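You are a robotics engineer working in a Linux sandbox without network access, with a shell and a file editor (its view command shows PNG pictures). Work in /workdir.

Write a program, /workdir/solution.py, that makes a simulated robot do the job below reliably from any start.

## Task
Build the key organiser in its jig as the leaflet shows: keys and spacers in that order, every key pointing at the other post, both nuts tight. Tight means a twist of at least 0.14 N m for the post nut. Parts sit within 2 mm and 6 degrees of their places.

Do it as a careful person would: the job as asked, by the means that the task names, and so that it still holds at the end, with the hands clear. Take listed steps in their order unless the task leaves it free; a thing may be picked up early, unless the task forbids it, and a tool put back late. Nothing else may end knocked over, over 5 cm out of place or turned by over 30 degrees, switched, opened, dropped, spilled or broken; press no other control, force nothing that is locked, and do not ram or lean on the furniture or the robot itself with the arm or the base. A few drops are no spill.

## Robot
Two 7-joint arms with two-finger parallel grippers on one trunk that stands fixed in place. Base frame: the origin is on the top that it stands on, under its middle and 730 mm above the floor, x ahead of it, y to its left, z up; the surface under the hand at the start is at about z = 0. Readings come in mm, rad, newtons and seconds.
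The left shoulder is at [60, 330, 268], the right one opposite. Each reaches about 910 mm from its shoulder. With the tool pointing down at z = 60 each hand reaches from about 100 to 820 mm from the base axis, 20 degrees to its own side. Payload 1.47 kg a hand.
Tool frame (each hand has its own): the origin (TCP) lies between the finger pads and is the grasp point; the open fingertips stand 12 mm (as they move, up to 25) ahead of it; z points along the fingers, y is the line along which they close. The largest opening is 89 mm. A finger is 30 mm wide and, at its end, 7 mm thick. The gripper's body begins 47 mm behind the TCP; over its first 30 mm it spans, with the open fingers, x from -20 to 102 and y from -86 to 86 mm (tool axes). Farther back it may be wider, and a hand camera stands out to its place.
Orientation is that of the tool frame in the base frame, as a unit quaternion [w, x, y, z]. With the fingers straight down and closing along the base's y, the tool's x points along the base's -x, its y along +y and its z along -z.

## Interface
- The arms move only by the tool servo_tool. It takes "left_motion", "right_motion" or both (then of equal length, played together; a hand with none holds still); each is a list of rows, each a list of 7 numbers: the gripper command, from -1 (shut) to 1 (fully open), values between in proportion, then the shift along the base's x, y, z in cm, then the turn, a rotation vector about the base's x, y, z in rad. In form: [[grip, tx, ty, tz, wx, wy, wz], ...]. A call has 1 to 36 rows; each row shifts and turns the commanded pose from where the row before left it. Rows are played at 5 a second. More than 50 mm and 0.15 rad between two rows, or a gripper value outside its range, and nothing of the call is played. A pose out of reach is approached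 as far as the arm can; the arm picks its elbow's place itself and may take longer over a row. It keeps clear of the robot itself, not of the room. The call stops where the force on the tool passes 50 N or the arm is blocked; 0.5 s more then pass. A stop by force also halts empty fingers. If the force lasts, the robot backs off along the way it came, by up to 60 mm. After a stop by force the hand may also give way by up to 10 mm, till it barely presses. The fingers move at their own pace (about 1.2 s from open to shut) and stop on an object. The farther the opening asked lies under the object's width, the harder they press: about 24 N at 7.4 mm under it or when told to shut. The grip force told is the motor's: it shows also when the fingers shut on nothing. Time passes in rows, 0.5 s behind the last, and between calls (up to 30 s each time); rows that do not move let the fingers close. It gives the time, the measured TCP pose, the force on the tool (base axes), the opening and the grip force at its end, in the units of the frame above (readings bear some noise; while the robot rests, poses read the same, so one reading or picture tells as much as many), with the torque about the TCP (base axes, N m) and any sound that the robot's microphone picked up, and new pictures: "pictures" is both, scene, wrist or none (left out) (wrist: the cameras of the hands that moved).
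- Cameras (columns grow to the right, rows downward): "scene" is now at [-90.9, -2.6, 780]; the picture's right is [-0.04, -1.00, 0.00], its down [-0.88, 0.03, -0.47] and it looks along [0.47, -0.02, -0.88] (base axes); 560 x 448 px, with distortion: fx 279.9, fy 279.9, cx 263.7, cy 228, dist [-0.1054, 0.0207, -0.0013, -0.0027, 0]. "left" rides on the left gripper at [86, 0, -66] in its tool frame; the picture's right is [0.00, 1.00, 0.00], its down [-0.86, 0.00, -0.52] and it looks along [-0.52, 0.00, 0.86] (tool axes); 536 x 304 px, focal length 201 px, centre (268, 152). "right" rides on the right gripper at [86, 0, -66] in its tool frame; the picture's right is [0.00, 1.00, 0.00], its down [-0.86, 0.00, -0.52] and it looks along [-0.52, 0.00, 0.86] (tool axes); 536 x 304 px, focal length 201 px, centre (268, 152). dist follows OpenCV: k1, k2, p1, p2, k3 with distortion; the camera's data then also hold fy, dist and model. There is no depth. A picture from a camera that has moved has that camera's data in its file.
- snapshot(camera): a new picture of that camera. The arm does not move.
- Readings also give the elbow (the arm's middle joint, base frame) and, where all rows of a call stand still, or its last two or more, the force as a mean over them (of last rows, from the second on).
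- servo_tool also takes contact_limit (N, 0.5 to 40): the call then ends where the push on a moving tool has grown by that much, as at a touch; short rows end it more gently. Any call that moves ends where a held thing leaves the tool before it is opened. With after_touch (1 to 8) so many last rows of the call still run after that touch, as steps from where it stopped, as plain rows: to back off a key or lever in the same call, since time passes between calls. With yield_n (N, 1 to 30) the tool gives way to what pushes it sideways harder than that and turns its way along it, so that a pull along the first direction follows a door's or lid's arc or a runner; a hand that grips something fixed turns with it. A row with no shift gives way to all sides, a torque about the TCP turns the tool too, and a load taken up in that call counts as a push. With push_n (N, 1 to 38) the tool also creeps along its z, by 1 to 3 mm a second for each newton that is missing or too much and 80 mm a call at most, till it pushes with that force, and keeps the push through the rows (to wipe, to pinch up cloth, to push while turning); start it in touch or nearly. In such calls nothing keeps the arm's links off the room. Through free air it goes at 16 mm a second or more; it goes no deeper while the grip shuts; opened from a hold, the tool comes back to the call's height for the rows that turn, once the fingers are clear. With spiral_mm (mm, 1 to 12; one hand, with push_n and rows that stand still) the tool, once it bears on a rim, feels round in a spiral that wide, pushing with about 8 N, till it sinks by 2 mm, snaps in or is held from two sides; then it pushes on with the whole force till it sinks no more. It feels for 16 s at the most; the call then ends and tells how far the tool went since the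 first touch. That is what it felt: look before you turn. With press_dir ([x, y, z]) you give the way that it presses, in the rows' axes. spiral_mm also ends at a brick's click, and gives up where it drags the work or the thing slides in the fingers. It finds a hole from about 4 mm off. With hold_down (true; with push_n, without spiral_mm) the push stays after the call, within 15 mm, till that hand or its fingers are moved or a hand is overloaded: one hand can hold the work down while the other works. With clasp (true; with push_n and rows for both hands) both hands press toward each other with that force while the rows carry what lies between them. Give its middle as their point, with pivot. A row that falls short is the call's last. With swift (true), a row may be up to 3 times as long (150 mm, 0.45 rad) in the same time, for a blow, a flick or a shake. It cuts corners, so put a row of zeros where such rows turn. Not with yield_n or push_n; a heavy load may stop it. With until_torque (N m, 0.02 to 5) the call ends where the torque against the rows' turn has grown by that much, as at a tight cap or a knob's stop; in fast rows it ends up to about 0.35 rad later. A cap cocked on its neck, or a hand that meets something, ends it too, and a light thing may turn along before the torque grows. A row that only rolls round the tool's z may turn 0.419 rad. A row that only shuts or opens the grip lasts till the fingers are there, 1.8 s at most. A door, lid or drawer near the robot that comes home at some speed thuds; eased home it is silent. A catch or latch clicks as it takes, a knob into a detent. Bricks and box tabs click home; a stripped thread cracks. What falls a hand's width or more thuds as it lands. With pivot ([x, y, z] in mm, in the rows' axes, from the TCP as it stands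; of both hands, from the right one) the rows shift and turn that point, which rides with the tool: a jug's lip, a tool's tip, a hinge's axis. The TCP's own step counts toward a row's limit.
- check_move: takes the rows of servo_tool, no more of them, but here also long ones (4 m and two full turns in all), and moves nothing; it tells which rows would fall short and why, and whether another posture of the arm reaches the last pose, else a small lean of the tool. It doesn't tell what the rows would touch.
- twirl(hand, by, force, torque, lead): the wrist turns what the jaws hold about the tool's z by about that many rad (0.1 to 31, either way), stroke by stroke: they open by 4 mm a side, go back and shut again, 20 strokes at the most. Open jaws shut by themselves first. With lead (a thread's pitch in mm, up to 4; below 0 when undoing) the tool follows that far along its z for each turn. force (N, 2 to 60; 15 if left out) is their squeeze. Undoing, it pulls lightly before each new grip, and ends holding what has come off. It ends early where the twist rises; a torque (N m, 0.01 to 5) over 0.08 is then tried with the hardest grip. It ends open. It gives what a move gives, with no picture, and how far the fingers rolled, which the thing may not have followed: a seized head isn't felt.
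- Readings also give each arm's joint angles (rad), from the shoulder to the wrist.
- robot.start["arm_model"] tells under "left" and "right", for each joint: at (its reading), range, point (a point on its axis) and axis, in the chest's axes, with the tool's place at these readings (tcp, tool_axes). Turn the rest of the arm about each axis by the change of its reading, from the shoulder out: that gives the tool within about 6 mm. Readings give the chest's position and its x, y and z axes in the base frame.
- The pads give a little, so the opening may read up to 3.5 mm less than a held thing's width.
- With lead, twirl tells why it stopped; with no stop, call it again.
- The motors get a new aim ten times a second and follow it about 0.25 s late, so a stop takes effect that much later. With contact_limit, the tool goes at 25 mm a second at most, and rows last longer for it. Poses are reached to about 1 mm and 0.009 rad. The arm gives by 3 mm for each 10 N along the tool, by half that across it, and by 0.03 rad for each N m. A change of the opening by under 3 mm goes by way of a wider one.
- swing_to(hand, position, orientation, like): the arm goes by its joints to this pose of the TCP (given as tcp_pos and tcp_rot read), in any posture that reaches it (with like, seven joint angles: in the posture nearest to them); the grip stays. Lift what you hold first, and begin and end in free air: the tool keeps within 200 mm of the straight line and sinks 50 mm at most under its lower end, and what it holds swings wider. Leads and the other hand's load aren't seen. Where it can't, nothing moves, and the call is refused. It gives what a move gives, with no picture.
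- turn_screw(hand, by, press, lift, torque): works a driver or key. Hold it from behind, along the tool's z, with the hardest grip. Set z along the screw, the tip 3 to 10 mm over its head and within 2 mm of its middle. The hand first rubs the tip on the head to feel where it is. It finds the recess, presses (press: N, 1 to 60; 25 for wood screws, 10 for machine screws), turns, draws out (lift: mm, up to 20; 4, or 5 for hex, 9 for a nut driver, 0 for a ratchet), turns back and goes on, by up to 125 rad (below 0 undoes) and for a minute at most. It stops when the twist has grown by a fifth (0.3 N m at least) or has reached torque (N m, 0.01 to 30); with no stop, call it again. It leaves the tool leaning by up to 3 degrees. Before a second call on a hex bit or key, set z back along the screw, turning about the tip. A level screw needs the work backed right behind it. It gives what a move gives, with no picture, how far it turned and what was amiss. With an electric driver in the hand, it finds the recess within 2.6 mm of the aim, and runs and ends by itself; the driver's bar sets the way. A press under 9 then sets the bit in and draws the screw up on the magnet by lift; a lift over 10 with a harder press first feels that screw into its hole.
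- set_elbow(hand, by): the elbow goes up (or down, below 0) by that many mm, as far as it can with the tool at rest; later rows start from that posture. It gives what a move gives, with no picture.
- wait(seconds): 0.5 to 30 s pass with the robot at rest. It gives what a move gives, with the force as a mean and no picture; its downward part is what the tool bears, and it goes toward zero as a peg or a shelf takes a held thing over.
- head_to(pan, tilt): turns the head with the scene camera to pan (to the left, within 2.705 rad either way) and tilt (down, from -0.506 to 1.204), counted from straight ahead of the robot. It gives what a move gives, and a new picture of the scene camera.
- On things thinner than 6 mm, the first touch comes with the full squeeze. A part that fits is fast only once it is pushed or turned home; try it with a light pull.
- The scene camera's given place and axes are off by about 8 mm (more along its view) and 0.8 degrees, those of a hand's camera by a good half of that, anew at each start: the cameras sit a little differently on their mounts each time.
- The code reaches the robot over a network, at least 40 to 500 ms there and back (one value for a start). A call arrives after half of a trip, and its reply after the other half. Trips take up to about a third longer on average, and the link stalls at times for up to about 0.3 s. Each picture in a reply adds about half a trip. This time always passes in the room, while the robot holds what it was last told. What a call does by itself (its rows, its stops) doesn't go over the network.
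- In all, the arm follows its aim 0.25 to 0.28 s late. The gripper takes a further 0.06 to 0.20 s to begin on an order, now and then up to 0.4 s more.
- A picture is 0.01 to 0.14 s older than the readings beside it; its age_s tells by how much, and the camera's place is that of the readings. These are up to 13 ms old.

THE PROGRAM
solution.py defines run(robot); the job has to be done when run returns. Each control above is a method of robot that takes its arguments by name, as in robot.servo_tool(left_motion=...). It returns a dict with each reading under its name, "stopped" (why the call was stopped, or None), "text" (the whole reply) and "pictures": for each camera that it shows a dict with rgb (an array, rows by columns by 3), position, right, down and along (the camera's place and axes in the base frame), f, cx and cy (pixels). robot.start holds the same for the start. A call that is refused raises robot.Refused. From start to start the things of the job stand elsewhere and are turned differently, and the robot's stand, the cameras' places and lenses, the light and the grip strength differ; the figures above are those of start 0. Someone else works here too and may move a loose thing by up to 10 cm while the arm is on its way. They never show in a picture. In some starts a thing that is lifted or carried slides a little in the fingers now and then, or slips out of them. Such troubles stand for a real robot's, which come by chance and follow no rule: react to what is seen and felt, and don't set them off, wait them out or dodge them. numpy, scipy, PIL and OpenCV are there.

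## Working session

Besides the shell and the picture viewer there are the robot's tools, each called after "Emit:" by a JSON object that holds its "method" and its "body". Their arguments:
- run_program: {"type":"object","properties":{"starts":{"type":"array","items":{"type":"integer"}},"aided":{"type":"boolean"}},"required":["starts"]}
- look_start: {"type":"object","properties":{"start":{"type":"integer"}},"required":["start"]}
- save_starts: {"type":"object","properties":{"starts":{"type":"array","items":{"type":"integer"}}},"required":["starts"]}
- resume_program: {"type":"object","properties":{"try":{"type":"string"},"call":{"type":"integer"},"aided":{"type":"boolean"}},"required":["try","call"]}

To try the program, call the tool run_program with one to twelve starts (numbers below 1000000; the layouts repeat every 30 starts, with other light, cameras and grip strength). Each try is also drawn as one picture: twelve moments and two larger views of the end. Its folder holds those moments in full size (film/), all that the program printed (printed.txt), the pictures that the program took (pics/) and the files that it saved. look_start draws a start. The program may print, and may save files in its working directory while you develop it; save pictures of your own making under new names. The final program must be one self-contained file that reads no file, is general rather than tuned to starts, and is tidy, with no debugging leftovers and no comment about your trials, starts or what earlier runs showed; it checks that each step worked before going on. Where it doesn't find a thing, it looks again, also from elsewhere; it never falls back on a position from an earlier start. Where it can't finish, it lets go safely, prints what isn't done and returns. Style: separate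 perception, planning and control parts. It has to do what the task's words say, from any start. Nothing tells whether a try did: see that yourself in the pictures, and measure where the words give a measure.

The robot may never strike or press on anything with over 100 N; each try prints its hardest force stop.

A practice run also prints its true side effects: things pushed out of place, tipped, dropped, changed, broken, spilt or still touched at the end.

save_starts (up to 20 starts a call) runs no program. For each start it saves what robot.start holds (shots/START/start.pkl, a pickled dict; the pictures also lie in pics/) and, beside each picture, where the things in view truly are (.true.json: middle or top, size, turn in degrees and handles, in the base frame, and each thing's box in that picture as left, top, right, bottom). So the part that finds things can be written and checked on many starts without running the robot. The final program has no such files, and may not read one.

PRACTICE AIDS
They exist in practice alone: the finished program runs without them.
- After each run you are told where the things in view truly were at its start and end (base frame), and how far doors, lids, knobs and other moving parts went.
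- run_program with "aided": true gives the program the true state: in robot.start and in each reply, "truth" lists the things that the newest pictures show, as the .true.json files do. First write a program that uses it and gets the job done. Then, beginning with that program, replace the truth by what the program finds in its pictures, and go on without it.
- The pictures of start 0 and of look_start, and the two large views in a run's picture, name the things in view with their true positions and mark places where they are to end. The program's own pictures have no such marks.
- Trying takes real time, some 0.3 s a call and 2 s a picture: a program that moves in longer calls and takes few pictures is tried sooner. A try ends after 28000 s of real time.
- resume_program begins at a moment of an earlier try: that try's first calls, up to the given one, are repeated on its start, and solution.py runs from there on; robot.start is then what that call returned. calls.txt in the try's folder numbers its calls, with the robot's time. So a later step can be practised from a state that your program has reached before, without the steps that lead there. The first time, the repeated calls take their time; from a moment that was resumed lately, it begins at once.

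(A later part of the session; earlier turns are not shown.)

```bash
cd /workdir && cat src/c_outlines.py src/d_parts.py
```

```text
# ======================================================================================
# Perception: fitting a known outline to the edges in pictures
# ======================================================================================

def visible_edges(shape, pose, eye):
    """Points on the edges of a shape that an eye can see, and the edges' directions there."""
    eye = pose.local(eye)
    points, directions = [], []
    for prism in shape:
        tall = prism.high - prism.low > 5
        facing = (np.sum((eye - prism.points) * prism.normals, axis=1) > 0) & (not prism.hollow)
        for z, face_shows in ((prism.high, eye[2] > prism.high), (prism.low, eye[2] <= prism.low)):
            shown = facing | face_shows if tall else facing ^ face_shows
            points.append(prism.points[shown] + z * UP)
            directions.append(np.cross(UP, prism.normals[shown]))
        middle = prism.points.mean(axis=0)
        sight = at_height(eye - middle, 0)
        if tall and length(sight) > 2 * prism.radius + 0.2 * abs(eye[2]):
            opening = np.degrees(np.arccos(prism.radius / length(sight)))
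            heights = np.outer(np.linspace(prism.low + 1, prism.high - 1, 6), UP)
            for side in (-1, 1):
                points.append(middle + prism.radius * toward(heading(sight) + side * opening) + heights)
                directions.append(np.tile(UP, (len(heights), 1)))
    return pose.place(np.concatenate(points)), np.concatenate(directions) @ pose.axes.T


def edge_scores(view, shape, pose, shifts):
    """For each shift of the pose: how well the picture's edges follow the shape's, and how much is in sight."""
    points, directions = visible_edges(shape, pose, view.pose.origin)
    u, v = perpendicular(view.project(points + directions) - view.project(points)).T
    pixels = view.project(points + shifts[:, None])
    xx, xy, yy = np.moveaxis(remap(view.slopes, pixels), -1, 0)
    across = np.sqrt(np.maximum(xx * u * u + 2 * xy * u * v + yy * v * v, 0))
    along = np.sqrt(np.maximum(xx * v * v - 2 * xy * u * v + yy * u * u, 0))
    seen = view.sees(pixels)
    return ((across - along) / (across + along + 2.0) * seen).mean(axis=1), seen.mean(axis=1)


def search_outline(views, shape, poses, shifts):
    """The best of the poses, each tried at every shift, and its score from 0 to 1."""
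    best = (-np.inf, None)
    for pose in poses:
        total, seen = np.sum([edge_scores(view, shape, pose, shifts) for view in views], axis=0)
        scores = total / np.maximum(seen, 0.6 * len(views))
        if scores.max() > best[0]:
            best = (scores.max(), pose.shifted(shifts[scores.argmax()]))
    return best[1], best[0]


def shifts_within(reach, step, heights=(0.0,)):
    offsets = np.arange(-reach, reach + step / 2, step)
    return np.concatenate([plane_points(offsets, offsets, z).reshape(-1, 3) for z in heights])


def refine_outline(views, shape, pose, spread, axes=np.eye(3)):
    """Draws the pose onto the edges near it. Spread tells how far it may shift along and turn about the axes."""
    spread = np.array(spread, float)
    free = spread > 0
    start, numbers = pose, np.zeros(free.sum())

    def moved(values):
        twist = np.zeros(6)
        twist[free] = values
        return Pose(start.origin + axes @ twist[:3],
                    Rotation.from_rotvec(axes @ twist[3:], degrees=True).as_matrix() @ start.axes)

    for reach in (2.5, 1.5, 1.25):
        matches = [match_edges(view, shape, pose, reach) for view in views]

        def misses(values):
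            trial = moved(values)
            return np.concatenate([weight * np.sum((view.project(trial.place(local)) - pixels) * normals, axis=1)
                                   for view, (local, pixels, normals, weight) in zip(views, matches)]
                                  + [0.5 * values / spread[free]])

        numbers = least_squares(misses, numbers, loss="soft_l1", f_scale=0.4, max_nfev=15).x
        pose = moved(numbers)
    return pose, search_outline(views, shape, [pose], np.zeros((1, 3)))[1]


def match_edges(view, shape, pose, reach):
    """For points on the shape's edges: the pixel of the nearest true edge, its normal, and a weight."""
    points, directions = visible_edges(shape, pose, view.pose.origin)
    pixels = view.project(points)
    normals = perpendicular(view.project(points + directions) - pixels)
    step = 0.25
    across = np.arange(-reach - 2, reach + 2.01, step)
    band = (pixels[:, None, None] + across[:, None, None] * normals[:, None, None]
            + np.arange(-1.0, 2.0)[:, None] * perpendicular(normals)[:, None, None])
    profile = remap(view.tones, band, cv2.INTER_CUBIC).mean(axis=2)
    near = np.abs(across) <= reach
    slope = length(np.gradient(ndimage.gaussian_filter1d(profile, 0.5 / step, axis=1), step, axis=1))
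    place, strength = peaks(slope[:, near])
    weight = strength / (strength + 3.0) * view.sees(band[:, near, 1]).all(axis=1)
    return pose.local(points), pixels + (step * place - reach)[:, None] * normals, normals, weight


# ======================================================================================
# Perception: the jig and the parts
# ======================================================================================

# Hues as the logarithm of a colour over the mat's colour, less its mean.
HUES = {"red": (0.88, -0.47, -0.40), "blue": (-0.15, -0.23, 0.38), "yellow": (0.64, 0.16, -0.80),
        "green": (-0.11, 0.17, -0.06), "grey": (0.18, -0.14, -0.04), "mat": (0.0, 0.0, 0.0),
        "leather": (0.69, -0.14, -0.55), "brass": (0.53, 0.02, -0.55)}
RING = np.array([toward(angle) for angle in range(0, 360, 20)])


def tint(view, colours):
    """The hue and the lightness of colours, both against the mat's."""
    ratio = np.log((colours + 1) / (view.mat_colour + 1))
    lightness = ratio.mean(axis=-1)
    return ratio - lightness[..., None], lightness


def has_hue(view, points, name, tolerance, rather_than="mat"):
    pixels = view.project(points)
    hue, _ = tint(view, remap(view.smooth, pixels))
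    return (length(hue - HUES[name]) < np.minimum(tolerance, length(hue - HUES[rather_than]))) & view.sees(pixels)


def colour_name(view, pose):
    """The colour of the disc at this pose."""
    colour = view.colour_at(pose.place(7 * RING))
    if colour is None:
        return None
    hue, lightness = tint(view, colour)
    name = min(HUES, key=lambda name: length(hue - HUES[name]))
    if name == "grey":
        return "black" if lightness < -0.1 else "white"
    return "yellow" if name == "brass" and hue[2] < -0.6 else name


def blade_heading(view, middle):
    """The way that a brass blade points from a key's head, and how surely."""
    headings = np.arange(0, 360, 3)
    blade = plane_points(np.arange(15, 38, 2.0), (-1.5, 0, 1.5)).reshape(-1, 3)
    beyond = plane_points(np.arange(20, 38, 2.0), (-8, 8)).reshape(-1, 3)
    share = [has_hue(view, np.array([Pose.level(middle, yaw).place(points) for yaw in headings]),
                     "brass", 0.35, rather_than="leather").mean(axis=1) for points in (blade, beyond)]
    scores = ndimage.gaussian_filter1d(share[0] - 0.5 * share[1], 1.5, mode="wrap")
    return float(headings[scores.argmax()]), scores.max()


def local_peaks(scores, least, radius):
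    return zip(*np.nonzero((scores == ndimage.maximum_filter(scores, 2 * radius + 1)) & (scores > least)))


def find_parts(view, room):
    """The loose parts in a view from above, roughly placed."""
    cell, eye = 1.5, view.pose.origin
    reach = 1.15 * (eye[2] - MAT_HEIGHT)
    points = plane_points(*(np.arange(middle - reach, middle + reach, cell) for middle in eye[:2]))
    points[..., 2] = room.floor(points) + 9
    open_view = (view.sees(view.project(points)) & (length((points - eye)[..., :2]) < reach)
                 & room.in_sight(points, eye))

    def roundness(radius):
        scores, middle = np.zeros(open_view.shape), view.on_plane(view.middle, MAT_HEIGHT)
        total, seen = edge_scores(view, [Prism.round(0, radius, 0, 0)], Pose(middle), points[open_view] - middle)
        scores[open_view] = total / np.maximum(seen, 0.8)
        return scores

    parts, discs = find_covers(view, room, points, open_view), roundness(12.2)
    for place in local_peaks(discs, 0.25, 6):
        pose, colour = Pose(points[place]), colour_name(view, Pose(points[place]))
        yaw, sureness = blade_heading(view, pose.origin)
        if colour == "black" and is_plain(view, pose):
            parts.append(Part(SPACER, colour, pose, discs[place]))
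        elif colour in dict(LEAFLET) and sureness > 0.35:
            parts.append(Part(KEY, colour, Pose.level(pose.origin, yaw), discs[place]))

    shine = gleam(view, points, cell) * open_view
    nuts = ndimage.maximum_filter(roundness(9.85), 5) * open_view + np.minimum(shine, 0.6)
    grey = ndimage.uniform_filter(has_hue(view, points, "grey", 0.11).astype(float), 7) > 0.6
    for place in local_peaks(ndimage.gaussian_filter(nuts * grey, 1.5), 0.2, 8):
        if all(length((part.spine - points[place])[:, :2]).min() > 17 for part in parts):
            parts.append(Part(NUT, "steel", Pose(points[place]), nuts[place]))
    return [part for part in parts if not room.is_fixture(part)]


def is_plain(view, pose):
    """Whether the disc is evenly dark, as a spacer is and a nut that mirrors its surroundings is not."""
    lightness = tint(view, remap(view.smooth, view.project(pose.place(np.r_[6 * RING, 8.5 * RING]))))[1]
    return np.percentile(lightness, 90) - np.percentile(lightness, 10) < 0.45


def gleam(view, points, cell):
    """How much each point stands out as a bright spot; lines and edges don't."""
    pixels = view.project(points)
    lightness = np.log(remap(view.rgb.min(axis=2), pixels) + 10)
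    width = 3.5 / cell
    rows, columns = np.gradient(ndimage.gaussian_filter(lightness, width))
    (a, b), c = np.gradient(rows), np.gradient(columns, axis=1)
    weaker_bend = -(a + c) / 2 - np.hypot((a - c) / 2, b)
    return 4 * width ** 2 * np.maximum(weaker_bend, 0) * ndimage.binary_erosion(view.sees(pixels), iterations=3)


def find_covers(view, room, points, open_view):
    leather = has_hue(view, points, "leather", 0.16) & open_view & ~room.on_jig(points, 6)
    labels, count = ndimage.label(ndimage.binary_opening(ndimage.binary_closing(leather, iterations=2), iterations=3))
    covers = []
    for label in range(1, count + 1):
        patch = points[labels == label]
        if len(patch) > 500:
            along = np.linalg.eigh(np.cov(patch[:, :2].T))[1][:, 1]
            poses = [Pose.level(patch.mean(axis=0), heading(along) + change) for change in (-4, 0, 4)]
            pose, score = search_outline([view], COVER.shape, poses, shifts_within(15, 1.5))
            covers += [Part(COVER, "leather", pose, score)] * int(score > 0.2)
    return covers


def find_jig(views, mat):
    """The jig's frame, from views of the empty back. Its x points away from the ring."""
    top = mat.origin[2] + BACK_HEIGHT + POST_LENGTH
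    points = mat.place(plane_points(np.arange(-60, 60, 2.0), np.arange(-140, 140, 2.0), BACK_HEIGHT))
    off_mat = np.median([np.where(view.sees(view.project(points)), 1 - remap(view.green, view.project(points)), 0)
                         for view in views], axis=0) > 0.5
    labels, _ = ndimage.label(off_mat)
    block = points[labels == np.bincount(labels[off_mat], minlength=1).argmax()]
    along = heading(np.linalg.eigh(np.cov(block[:, :2].T))[1][:, 1])
    poses = [Pose.level(at_height(block.mean(axis=0), top), along + change) for change in (-4, -2, 0, 2, 4)]
    jig, _ = search_outline(views, BACK_SHAPE + POSTS_SHAPE, poses, shifts_within(36, 1.5))
    jig, score = refine_outline(views, BACK_SHAPE + POSTS_SHAPE, jig, (3, 3, 0, 0, 0, 3))
    jig, _ = refine_outline(views, POSTS_SHAPE, jig, (1, 1, 0, 0, 0, 1))
    ring_side = jig.local(block.mean(axis=0))[0]
    return Pose.level(jig.origin, jig.yaw + 180 * (ring_side > 0)) if score > 0.2 else None


def along_sight(view, point, heights):
    """Shifts of a point that change its height but not where the view shows it."""
    ray = point - view.pose.origin
    return np.outer(heights, ray / ray[2])


def measure_flat(views, part):
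    """The exact pose of a key, a spacer or the cover, from a view from above and others."""
    kind, above = part.kind, views[0]
    turns = (-4, -2, 0, 2, 4) if kind.period else (0,)
    poses = [Pose.level(part.pose.origin, part.pose.yaw + change) for change in turns]
    if kind is KEY:
        poses += [pose @ Pose(axes=turn("x", 180)) for pose in poses]
    pose, _ = search_outline([above], kind.shape, poses, shifts_within(4, 0.5))
    pose, _ = search_outline(views, kind.shape, [pose], along_sight(above, pose.origin, np.arange(-26, 27, 0.5)))
    pose, _ = refine_outline(views, kind.shape, pose, (3, 3, 3, 0, 0, 4 * bool(kind.period)))
    score = min(search_outline([view], kind.shape, [pose], np.zeros((1, 3)))[1] for view in views)
    return Part(kind, part.colour, pose, score)


def measure_nut(views, part, room):
    """The exact pose of a nut, with its z from the hole toward the cap."""
    spots = part.pose.origin + shifts_within(12, 1.0)
    floors = np.unique(room.floor(spots).round(1))
    fits = []
    for floor in floors:
        standing = Pose(at_height(part.pose.origin, floor + 5))
        lying = [Pose(at_height(part.pose.origin, floor + 9.75), turn("z", yaw) @ turn("y", 90))
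                 for yaw in range(0, 180, 10)]
        for poses, spread in (([standing], (3, 3, 0, 0, 0, 0)), (lying, (3, 3, 0, 0, 0, 8))):
            pose, _ = search_outline(views, NUT.shape, poses, shifts_within(12, 1.0))
            fits.append(refine_outline(views, NUT.shape, pose, spread))
    pose, score = max(fits, key=lambda fit: fit[1])
    flipped = pose @ Pose(axes=turn("x", 180))
    above, below = (hole_darkness(views, trial, room) for trial in (pose, flipped))
    turned_over = (0.2 if above is None else above) > (0.2 if below is None else below)
    return Part(NUT, part.colour, flipped if turned_over else pose, score, above is None and below is None)


def hole_darkness(views, pose, room):
    """How much darker the middle of the nut's upper face is than all around it; None where no view shows it."""
    values = []
    face = shifts_within(1.0, 0.5, (4.7,))[:, None]
    for view in views:
        sight = unit(view.pose.origin - pose.origin)
        ray = pose.place(4.7 * UP) + np.outer(np.arange(1, 40), sight) - 3 * UP
        middle, around = (view.project(pose.place(face + radius * RING)) for radius in (0.8, 5.0))
        if (angle_between(sight, pose.axes[:, 2]) < 68 and view.sees(around).all()
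                and np.all(ray[:, 2] > room.floor(ray))):
            middle, around = (np.log(remap(view.rgb.mean(axis=2), pixels) + 8) for pixels in (middle, around))
            values.append((np.percentile(around, 20, axis=1) - middle.mean(axis=1)).max())
    return np.mean(sorted(values)[-2:]) if values else None


def measure_held(view, kind, expected):
    """The pose of a held part in the tool's frame, taking its depth between the fingers as expected."""
    tool = view.tool
    turns = np.arange(-6, 7, 2) if kind.period else (0,)
    poses = [tool @ Pose(expected.origin, turn("z", change) @ expected.axes) for change in turns]
    pose, _ = search_outline([view], kind.shape, poses, np.outer(np.arange(-8, 8.1, 0.4), tool.axes[:, 0]))
    pose, score = refine_outline([view], kind.shape, pose, (3, 0.3, 0, 0, 0, 4 * bool(kind.period)), tool.axes)
    return tool.inverse() @ pose, score


def measure_on_post(view, kind, seat):
    """How high a part sits over its seat, and how well its outline shows there."""
    shape = KEY_HEAD if kind is KEY else kind.shape
    pose, score = search_outline([view], shape, [seat], shifts_within(0.5, 0.5, np.arange(-1.5, 9, 0.5)))
    return pose.origin[2] - seat.origin[2], score


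def measure_key_turn(view, seat):
    """How far the topmost key is turned about its post from its seat, seen across its straight back."""
    changes = np.arange(-40, 40.1, 0.5)
    inside, outside = (plane_points(np.arange(17, 37, 1.5), ys, 1.0).reshape(-1, 3) for ys in ((2.5, 3.5), (5.5, 6.5)))
    scores = []
    for change in changes:
        pivot = seat.place((KEY.hole, 0, 0))
        pose = Pose(pivot, turn("z", change) @ seat.axes) @ Pose((-KEY.hole, 0, 0))
        brass = [has_hue(view, pose.place(points), "brass", 0.35, "leather").mean() for points in (inside, outside)]
        scores.append(edge_scores(view, KEY_SPINE, pose, np.zeros((1, 3)))[0][0] + 0.5 * (brass[0] - brass[1]))
    scores = ndimage.gaussian_filter1d(scores, 1.5)
    return changes[scores.argmax()], scores.max()
```

```bash
cd /workdir && cat src/e_planning.py src/f_control.py
```

```text
# ======================================================================================
# Planning
# ======================================================================================

BASES = {"left": vec(60, 330, 0), "right": vec(60, -330, 0)}
WINDING = {"left": 1, "right": -1}
BASE_RADIUS = 68.0
TRAVEL_HEIGHT = 114.0
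CAMERA_DOWN = 31.0
FULLY_OPEN = 89.0


@dataclass
class Aim:
    """A pose of the tool. Its yaw is not wrapped, so it also tells how the wrist is wound."""
    position: np.ndarray
    yaw: float
    pitch: float = 0.0

    @property
    def pose(self):
        return Pose(self.position, tool_axes(self.yaw, self.pitch))

    def raised(self, by):
        return replace(self, position=self.position + by * UP)

    def lifted(self):
        return self.raised(max(TRAVEL_HEIGHT - self.position[2], 0))


@dataclass
class Grasp:
    """Where to grip a part and how wide to open for it; for a nut, also the pitch to set it down with."""
    aim: Aim
    opening: float
    release_pitch: float = None


class Room:
    """What is known of the table: the mat, the jig, the loose parts and the rests that they lay on."""

    def __init__(self, mat):
        self.mat, self.jig = mat, None
        self.parts, self.rests = [], []
        self.stack_height = 0.0

    def post(self, by_ring):
        return self.jig.place((POST_GAP * (0.5 - by_ring), 0, 0))

    def on_mat(self, points, margin=0.0):
        return np.all(np.abs(self.mat.local(points)[..., :2]) < MAT_HALF + margin, axis=-1)

    def on_jig(self, points, margin=0.0):
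        x, y, _ = np.moveaxis(self.jig.local(points), -1, 0)
        (x0, x1), (y0, y1) = JIG_EXTENT
        return (x > x0 - margin) & (x < x1 + margin) & (y > y0 - margin) & (y < y1 + margin)

    def floor(self, points, margin=0.0):
        """The height of what a part would lie on."""
        top = self.mat.origin[2]
        return np.select([self.on_jig(points, margin), self.on_mat(points, margin)],
                         [top + BACK_HEIGHT, top], top - MAT_HEIGHT)

    def top(self, points, without=None, margin=1.2):
        """The height of all that stands on the table. The leaflet leans back from behind the mat."""
        def near(spots, radius):
            return length(points[..., None, :2] - np.array(spots)[:, :2]).min(axis=-1) < radius + margin

        top = np.maximum(self.floor(points, margin), 1.5 * (self.mat.local(points)[..., 0] - MAT_HALF[0] - 15))
        back = self.jig.origin[2] - POST_LENGTH
        things = [(self.jig.place([(x, 0, 0) for x in range(-34, 35, 4)]), 16, back + self.stack_height),
                  ([self.post(False), self.post(True)], 4, self.jig.origin[2])]
        things += [(rest.spine, 7, self.mat.origin[2] + 8.5) for rest in self.rests
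                   if without is None or length((rest.pose.origin - without.pose.origin)[:2]) > 5]
        things += [(part.spine, part.kind.width / 2 + 1, self.floor(part.pose.origin) + (20 if part.kind is NUT else 13))
                   for part in self.parts if without is None or length((part.pose.origin - without.pose.origin)[:2]) > 12]
        for spots, radius, height in things:
            top = np.where(near(spots, radius), np.maximum(top, height), top)
        return top

    def clearance(self, aim, opening, without=None):
        points = aim.pose.place(hand_points(opening))
        return float((points[:, 2] - self.top(points, without)).min())

    def in_sight(self, points, eye):
        """Whether the points lie on the working part of the table, and neither arm's column hides them."""
        x = self.mat.local(points)[..., 0]
        seen = (x < MAT_HALF[0] + 18) & (points[..., 0] > 50)
        ray = (eye - points)[..., :2]
        for base in BASES.values():
            offset = (base - points)[..., :2]
            share = np.clip(np.sum(offset * ray, axis=-1) / np.maximum(np.sum(ray * ray, axis=-1), 1e-6), 0, 1)
            seen &= length(offset - share[..., None] * ray) > BASE_RADIUS + 8
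        return seen

    def is_fixture(self, part):
        """Whether what was seen is the stack on a post, or the ring."""
        spots = self.jig.place([(x, 0, 0) for x in (-POST_GAP / 2, POST_GAP / 2, -82)])
        return length((spots - part.pose.origin)[:, :2]).min() < 13

    def update(self, view, found):
        """Takes over what a view from above shows, and keeps what it could not show."""
        eye = view.pose.origin

        def replaced(part):
            shown = (view.sees(view.project(part.pose.origin + 24 * RING)).all()
                     and length((part.pose.origin - eye)[:2]) < eye[2] - MAT_HEIGHT - 20
                     and self.in_sight(part.pose.origin, eye))
            return shown or any(length((other.pose.origin - part.pose.origin)[:2]) < 15 for other in found)

        self.parts = [part for part in self.parts if not replaced(part)] + found

    def forget(self, part):
        self.parts = [other for other in self.parts if length((other.pose.origin - part.pose.origin)[:2]) > 12]

    def free_spots(self, side):
        """Places on the mat with room all round, the handiest first."""
        spots = self.mat.place(plane_points(np.arange(-110, 91, 20.0), np.arange(-300, 301, 20.0)).reshape(-1, 3))
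        around = spots[:, None] + np.concatenate([radius * RING for radius in (0, 12, 24, 36, 46)])
        spots = spots[np.all(self.top(around) < self.mat.origin[2] + 1, axis=1)]
        cost = np.abs(length(spots - BASES[side]) - 340) + 0.8 * self.mat.local(spots)[:, 0]
        return spots[np.argsort(cost)]


def hand_points(opening):
    """Points on the fingers, the gripper's body and the wrist, in the tool's frame."""
    tip = finger_reach(opening)
    fingers = [(x, side * (opening / 2 + share * thickness), tip - back)
               for x, side, share, (back, thickness) in product(np.linspace(-15, 15, 7), (-1, 1), (0, 0.5, 1),
                                                                ((0, 7), (8, 7), (16, 11), (30, 14), (45, 24)))]
    body = list(product(np.linspace(-20, 102, 7), np.linspace(-86, 86, 9), (-47, -77)))
    wrist = [46 * spoke - back * UP for spoke, back in product(RING[::2], (77, 110, 150, 200, 250))]
    return np.array(fingers + body + wrist)


def outward(side, position):
    return heading(position - BASES[side])


def wound(side, position, yaw, pitch=0.0):
    """The aim with this yaw within the wrist's range, which ends where the camera faces the arm's own base."""
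    winding = (WINDING[side] * (yaw - outward(side, position))) % 360
    leans_on_table = pitch > 40 and 115 < winding < 245
    if 14 < winding < 346 and not leans_on_table:
        return Aim(np.array(position, float), outward(side, position) + WINDING[side] * winding, pitch)
    return None


def holding(side, point_in_tool, target, yaw, pitch=0.0):
    """The aim that brings a point of the tool to a target."""
    return wound(side, target - tool_axes(yaw, pitch) @ point_in_tool, yaw, pitch)


def viewpoint(side, room, eye, yaw):
    """The aim that has the camera look straight down from this place, or from as much higher as keeps it clear."""
    aim = holding(side, CAMERA_IN_TOOL, eye, yaw, CAMERA_DOWN)
    return aim and aim.raised(max(0.0, 16 - room.clearance(aim, FULLY_OPEN)))


def usual_yaws(side, position):
    return [outward(side, position) + WINDING[side] * winding for winding in (90, 50, 30, 130, 180, 270, 320)]


def flat_yaws(side, part):
    """The yaws to grip a flat part with; a key's blade is best turned toward the camera."""
    if part.kind is KEY:
        return [part.pose.yaw + 180, part.pose.yaw]
    if part.kind is COVER:
        return sorted((part.pose.yaw, part.pose.yaw + 180), key=lambda yaw: abs(wrap(yaw - 90 * WINDING[side])))
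    return [WINDING[side] * yaw for yaw in (90, 60, 120, 30, 150, 180, 210, 240, 270)]


def flat_grasps(side, room, part):
    """Grips on a key, a spacer or the cover by its rim, with the fingertips just under it."""
    middle = part.pose.origin
    tips = max(middle[2] - part.kind.height / 2 - 0.9, room.floor(middle) + 0.4)
    for spare, yaw in product((12, 6), flat_yaws(side, part)):
        aim = wound(side, at_height(middle, tips + finger_reach(part.kind.width)), yaw)
        if aim and room.clearance(aim, part.kind.width + spare, part) > 0:
            yield Grasp(aim, part.kind.width + spare)


def nut_grasps(side, room, nut):
    """Grips on a nut, the best first: one fit for the post, else those that leave it nearest to upright."""
    middle, cap, tip = nut.pose.origin, nut.pose.axes[:, 2], finger_reach(NUT.width)
    standing = abs(cap[2]) > 0.7
    yaws = [WINDING[side] * yaw for yaw in (90, 60, 120, 30, 150, 0, 180, 210, 240, 270, -30, -60)]
    if cap[2] > 0.7:
        for spare, yaw in product((12, 6), yaws):
            aim = holding(side, vec(0, 0, tip - 2.6), middle, yaw)
            if aim and room.clearance(aim, NUT.width + spare, nut) > 1:
                yield Grasp(aim, NUT.width + spare)
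    options = []
    for pitch, offset in product((-20, -12, 0, 15, 30, 45, 60), (0, -5, 5, -9, 9, -12.5, 12.5)):
        for yaw in yaws if standing else (heading(cap), heading(cap) + 180):
            for depth in (5, 4, 3, 2, 1, 0, -1):
                aim = holding(side, vec(offset, 0, tip - depth), middle, yaw, pitch)
                if aim and room.clearance(aim, NUT.width + 9, nut) > 0.5:
                    held = aim.pose.inverse() @ nut.pose
                    if grip_length(held) >= 4:
                        cost, release = best_release(held, pitch, nut.doubtful)
                        options.append((cost + abs(pitch) / 40 + abs(offset) / 8 - grip_length(held) / 4,
                                        Grasp(aim, NUT.width + 9, release)))
                    break
    yield from (grasp for cost, grasp in sorted(options, key=lambda option: option[0]) if np.isfinite(cost))


def grip_length(held):
    """How much of a held nut's height lies between the pads."""
    line = held.place(np.outer(np.linspace(-4.5, 4.5, 19), UP))
    edge = finger_reach(NUT.width) - 2.3 * abs(held.axes[0, 2])
    return 9 * np.mean((np.abs(line[:, 0]) < 14) & (line[:, 2] < edge))


def lowest_points(held, kind, pitch):
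    """The heights of a held part's and of the hand's lowest points, against the TCP's."""
    axes = tool_axes(0, pitch)
    rims = np.concatenate([kind.width / 2 * RING + z * UP for z in (-kind.height / 2, kind.height / 2)])
    return (held.place(rims) @ axes[2]).min(), (hand_points(kind.width) @ axes[2]).min()


def best_release(held, grip_pitch, keep_attitude):
    """The pitch that sets a held nut down nearest to upright and where it will stay, with a cost."""
    options = [(np.inf, None)]
    for pitch in [grip_pitch] if keep_attitude else [grip_pitch, *range(-20, 69, 4)]:
        tilt = angle_between(tool_axes(0, pitch) @ held.axes[:, 2], UP)
        part_low, hand_low = lowest_points(held, NUT, pitch)
        fall = max(part_low - hand_low, 0)
        for rank, (rest, allowed, most_fall) in enumerate(((0, 28, 8), (90, 11, 3.5), (180, 15, 8))):
            if abs(tilt - rest) <= allowed and fall <= most_fall:
                options.append((20 * rank + abs(tilt - rest) / 10 + fall / 2 + max(pitch - 50, 0) / 15, pitch))
    return min(options, key=lambda option: option[0])


def release_aims(side, room, held, kind, pitch):
    """Aims that set a held part down on a free place of the mat."""
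    low = min(lowest_points(held, kind, pitch))
    for spot, winding in product(room.free_spots(side)[:24:3], (80, 50, 110, 280)):
        aim = holding(side, held.origin, spot, outward(side, spot) + WINDING[side] * winding, pitch)
        if aim:
            aim = replace(aim, position=at_height(aim.position, spot[2] - low))
            if room.clearance(aim.raised(1), kind.width + 14) > 0:
                yield aim


def seat_of(room, kind, by_ring, layer):
    """The pose that a part is to end in. A key points at the other post."""
    z = room.jig.origin[2] - POST_LENGTH + LAYER * layer + kind.height / 2
    yaw = room.jig.yaw + (0 if by_ring else 180)
    place = room.jig.origin if kind is COVER else room.post(by_ring)
    return Pose.level(at_height(place - kind.hole * toward(yaw), z), yaw)


def threading_aim(side, room, kind, held, seat):
    """The aim that has a held part's hole at the top of its post, and that hole's mouth in the tool's frame."""
    mouth = held.place((kind.hole, 0, 0)) + kind.height / 2 * UP
    target = at_height(seat.place((kind.hole, 0, 0)), room.jig.origin[2])
    yaw = seat.yaw - heading(tool_axes(0, 0) @ held.axes[:, 0]) if kind.period else room.jig.yaw
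    yaws = [yaw] if kind is KEY else sorted((yaw, yaw + 180), key=lambda yaw: abs(wrap(yaw - 90 * WINDING[side])))
    return next(filter(None, (holding(side, mouth, target, yaw) for yaw in yaws)), None), mouth


# ======================================================================================
# Control
# ======================================================================================

PARKED = {side: Aim(vec(270, 450 * sign, 250), 90.0 * sign) for side, sign in WINDING.items()}
PARKED_JOINTS = [-0.5, -0.6, 0.0, 2.6, 0.0, 1.1, -2.1]
NUT_TORQUE = 0.2


class Slipped(Failure):
    """The part has left the fingers."""


class Arm:
    """One arm with its gripper and its camera. Every move starts from the pose that was last measured."""

    def __init__(self, robot, side):
        self.robot, self.side = robot, side
        self.mount = Mount()
        self.mat = self.jig = self.load = None
        self.grip = 1.0
        self._read(robot.start)

    def _read(self, reply):
        def reading(name):
            return np.array(reply[f"{self.side}_{name}"], float)

        self.reply = reply
        self.pose = Pose(reading("tcp_pos"), Rotation.from_quat(np.roll(reading("tcp_rot"), -1)).as_matrix())
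        self.opening, self.force, self.joints = float(reading("grip_width")), reading("force"), reading("joint angles")

    @property
    def aim(self):
        """The measured pose; the last joint tells how the wrist is wound."""
        about = outward(self.side, self.pose.origin) + WINDING[self.side] * (np.degrees(self.joints[6]) + 180)
        yaw = about + wrap(heading(self.pose.axes[:, 1]) - 90 - about)
        back = -self.pose.axes[:, 2]
        return Aim(self.pose.origin, yaw, float(np.degrees(np.arctan2(back @ toward(yaw), back[2]))))

    def _row(self, shift=(0, 0, 0), rotation=(0, 0, 0)):
        return [self.grip, *(float(mm) / 10 for mm in shift), *map(float, rotation)]

    def _rows(self, aims, step=45.0, turn_step=7.6):
        rows, start, pose = [], self.aim, self.pose
        for goal in aims:
            swing = np.hypot(goal.yaw - start.yaw, goal.pitch - start.pitch)
            swing += np.degrees(Rotation.from_matrix(pose.axes @ start.pose.axes.T).magnitude()) * max(swing / turn_step, 1)
            count = int(max(length(goal.position - start.position) / step, swing / turn_step)) + 1
            if length(goal.position - start.position) < 0.05 and swing < 0.05:
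                continue
            for share in np.arange(1, count + 1) / count:
                following = Aim(*(a + share * (b - a) for a, b in zip((start.position, start.yaw, start.pitch),
                                                                      (goal.position, goal.yaw, goal.pitch)))).pose
                rows.append(self._row(following.origin - pose.origin,
                                      Rotation.from_matrix(following.axes @ pose.axes.T).as_rotvec()))
                pose = following
            start = goal
        return rows or [self._row()]

    def _play(self, rows, pictures=None, **options):
        """Plays rows, and tells whether a touch or anything else stopped them."""
        for first in range(0, len(rows), 36):
            last = {"pictures": pictures} if pictures and first + 36 >= len(rows) else {}
            self._read(self.robot.servo_tool(**{f"{self.side}_motion": rows[first:first + 36]}, **options, **last))
            if self.load and self.opening < self.load.width - 5:
                self.load = None
                raise Slipped(f"a part slipped out of the {self.side} hand")
            if self.reply["stopped"]:
                return True
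        return False

    def _route(self, aim):
        """Up, across and down."""
        here, height = self.aim, max(aim.position[2], TRAVEL_HEIGHT)
        route = [here.lifted()] if here.position[2] < TRAVEL_HEIGHT - 8 else []
        return route + [replace(aim, position=at_height(aim.position, height))] + [aim] * int(height > aim.position[2])

    def can_reach(self, *aims):
        """Whether the arm can travel to the first aim and go straight on through the others."""
        rows = self._rows(self._route(aims[0]) + list(aims[1:]), step=120.0, turn_step=25.0)
        try:
            return "fall short" not in self.robot.check_move(**{f"{self.side}_motion": rows})["text"]
        except self.robot.Refused:
            return False

    def move(self, *aims, look=False):
        """Goes through the aims in free air; with look, returns the camera's view at the end."""
        stopped = self._play(self._rows(aims) + [self._row()] * 2 * look, "wrist" if look else None)
        missed = Rotation.from_matrix(self.pose.axes @ aims[-1].pose.axes.T).magnitude()
        if stopped or length(self.pose.origin - aims[-1].position) > 9 or missed > 0.08:
            raise Failure(f"the {self.side} hand did not arrive ({self.reply['stopped'] or 'out of reach'})")
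        return self._view() if look else None

    def travel(self, aim, look=False):
        return self.move(*self._route(aim), look=look)

    def _view(self):
        return View(self.reply["pictures"][self.side], self.mount, self.pose, self.opening)

    def look(self):
        self._play([self._row()], "wrist")
        return self._view()

    def nudge(self, shift, rotation=(0, 0, 0)):
        self._play([self._row(shift, rotation)])

    def settle(self, aim, tolerance=0.5):
        """Creeps up on an aim, since the joints don't follow the last millimetre of a move."""
        for _ in range(8):
            shift = aim.position - self.pose.origin
            rotation = Rotation.from_matrix(aim.pose.axes @ self.pose.axes.T).as_rotvec()
            if length(shift[:2]) < tolerance and abs(shift[2]) < tolerance + 0.1 and length(rotation) < 0.008:
                return
            if self.force[2] > 3:
                shift[2] = max(shift[2], 0.3)
            self.nudge(0.6 * shift, 0.6 * rotation)

    def lower(self, depth, limit):
        """Goes straight down, slowly, and tells whether it touched something."""
        count = int(max(depth, 0) / 3) + 1
        return self._play([self._row(-depth / count * UP)] * count, contact_limit=limit)

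    def rise(self, look=False):
        return self.move(self.aim.lifted(), look=look)

    def ask_opening(self, opening):
        """Sets the opening that the fingers take during the next move."""
        self.grip = float(np.clip(2 * opening / FULLY_OPEN - 1, -1, 1))

    def open(self, opening):
        self.load = None
        self.ask_opening(opening)
        self._play([self._row()])

    def shut_on(self, kind):
        """Shuts the fingers and tells whether they hold something as wide as this kind of part."""
        self.open(0)
        self.load = kind if -3.0 < self.opening - kind.width < 2.0 else None
        return self.load is not None

    def park(self):
        """Takes the hand out of the other's way, and its elbow back into the usual posture."""
        parked = PARKED[self.side]
        if length(self.pose.origin - parked.position) > 20 or abs(self.aim.yaw - parked.yaw) > 10:
            self.ask_opening(FULLY_OPEN)
            self.travel(parked)
        if max(abs(self.joints[2]), abs(self.joints[4])) > 0.7:
            orientation = np.roll(Rotation.from_matrix(parked.pose.axes).as_quat(), 1)
            try:
                self._read(self.robot.swing_to(hand=self.side, position=parked.position.tolist(),
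                                               orientation=orientation.tolist(), like=PARKED_JOINTS))
            except self.robot.Refused:
                pass

    def find_post(self, aim, mouth, depth):
        """Feels the held part's hole onto the post, whose top it meets at this aim, and sinks it by the depth."""
        target = aim.pose.place(mouth)
        touches = 0
        for _ in range(70):
            hole = self.pose.place(mouth)
            gap = hole[2] - target[2]
            if gap < -depth:
                return True
            sweep = max(touches - 3, 0)
            miss = (target + 0.45 * np.sqrt(sweep) * toward(137.5 * sweep) - hole)[:2]
            if self.force[2] > 2.5:
                touches += 1
                self.nudge((*0.7 * miss, 0.4 if self.force[2] > 6 else 0))
            elif length(miss) > 0.6 and gap > -0.8:
                self.nudge((*0.6 * miss, -0.15))
            else:
                self.nudge((*0.3 * miss, -0.7))
        return False

    def slide_down(self, z):
        """Lowers a part along its post till it or the fingertips bear, and tells how far over z the TCP stays."""
        for _ in range(5):
            self.lower(self.pose.origin[2] - z + 0.5, 6)
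            if self.pose.origin[2] - z < 2.4:
                break
            self.nudge((*np.clip(0.15 * self.force[:2], -1, 1), 0.5))
        return self.pose.origin[2] - z

    def twirl(self, by):
        """Screws down what lies between the fingers, and tells whether the twist rose to the nut's torque."""
        self.load = None
        self._read(self.robot.twirl(hand=self.side, by=by, lead=THREAD_LEAD, torque=NUT_TORQUE))
        self.ask_opening(self.opening)
        return "torque asked" in (self.reply["stopped"] or "")
```

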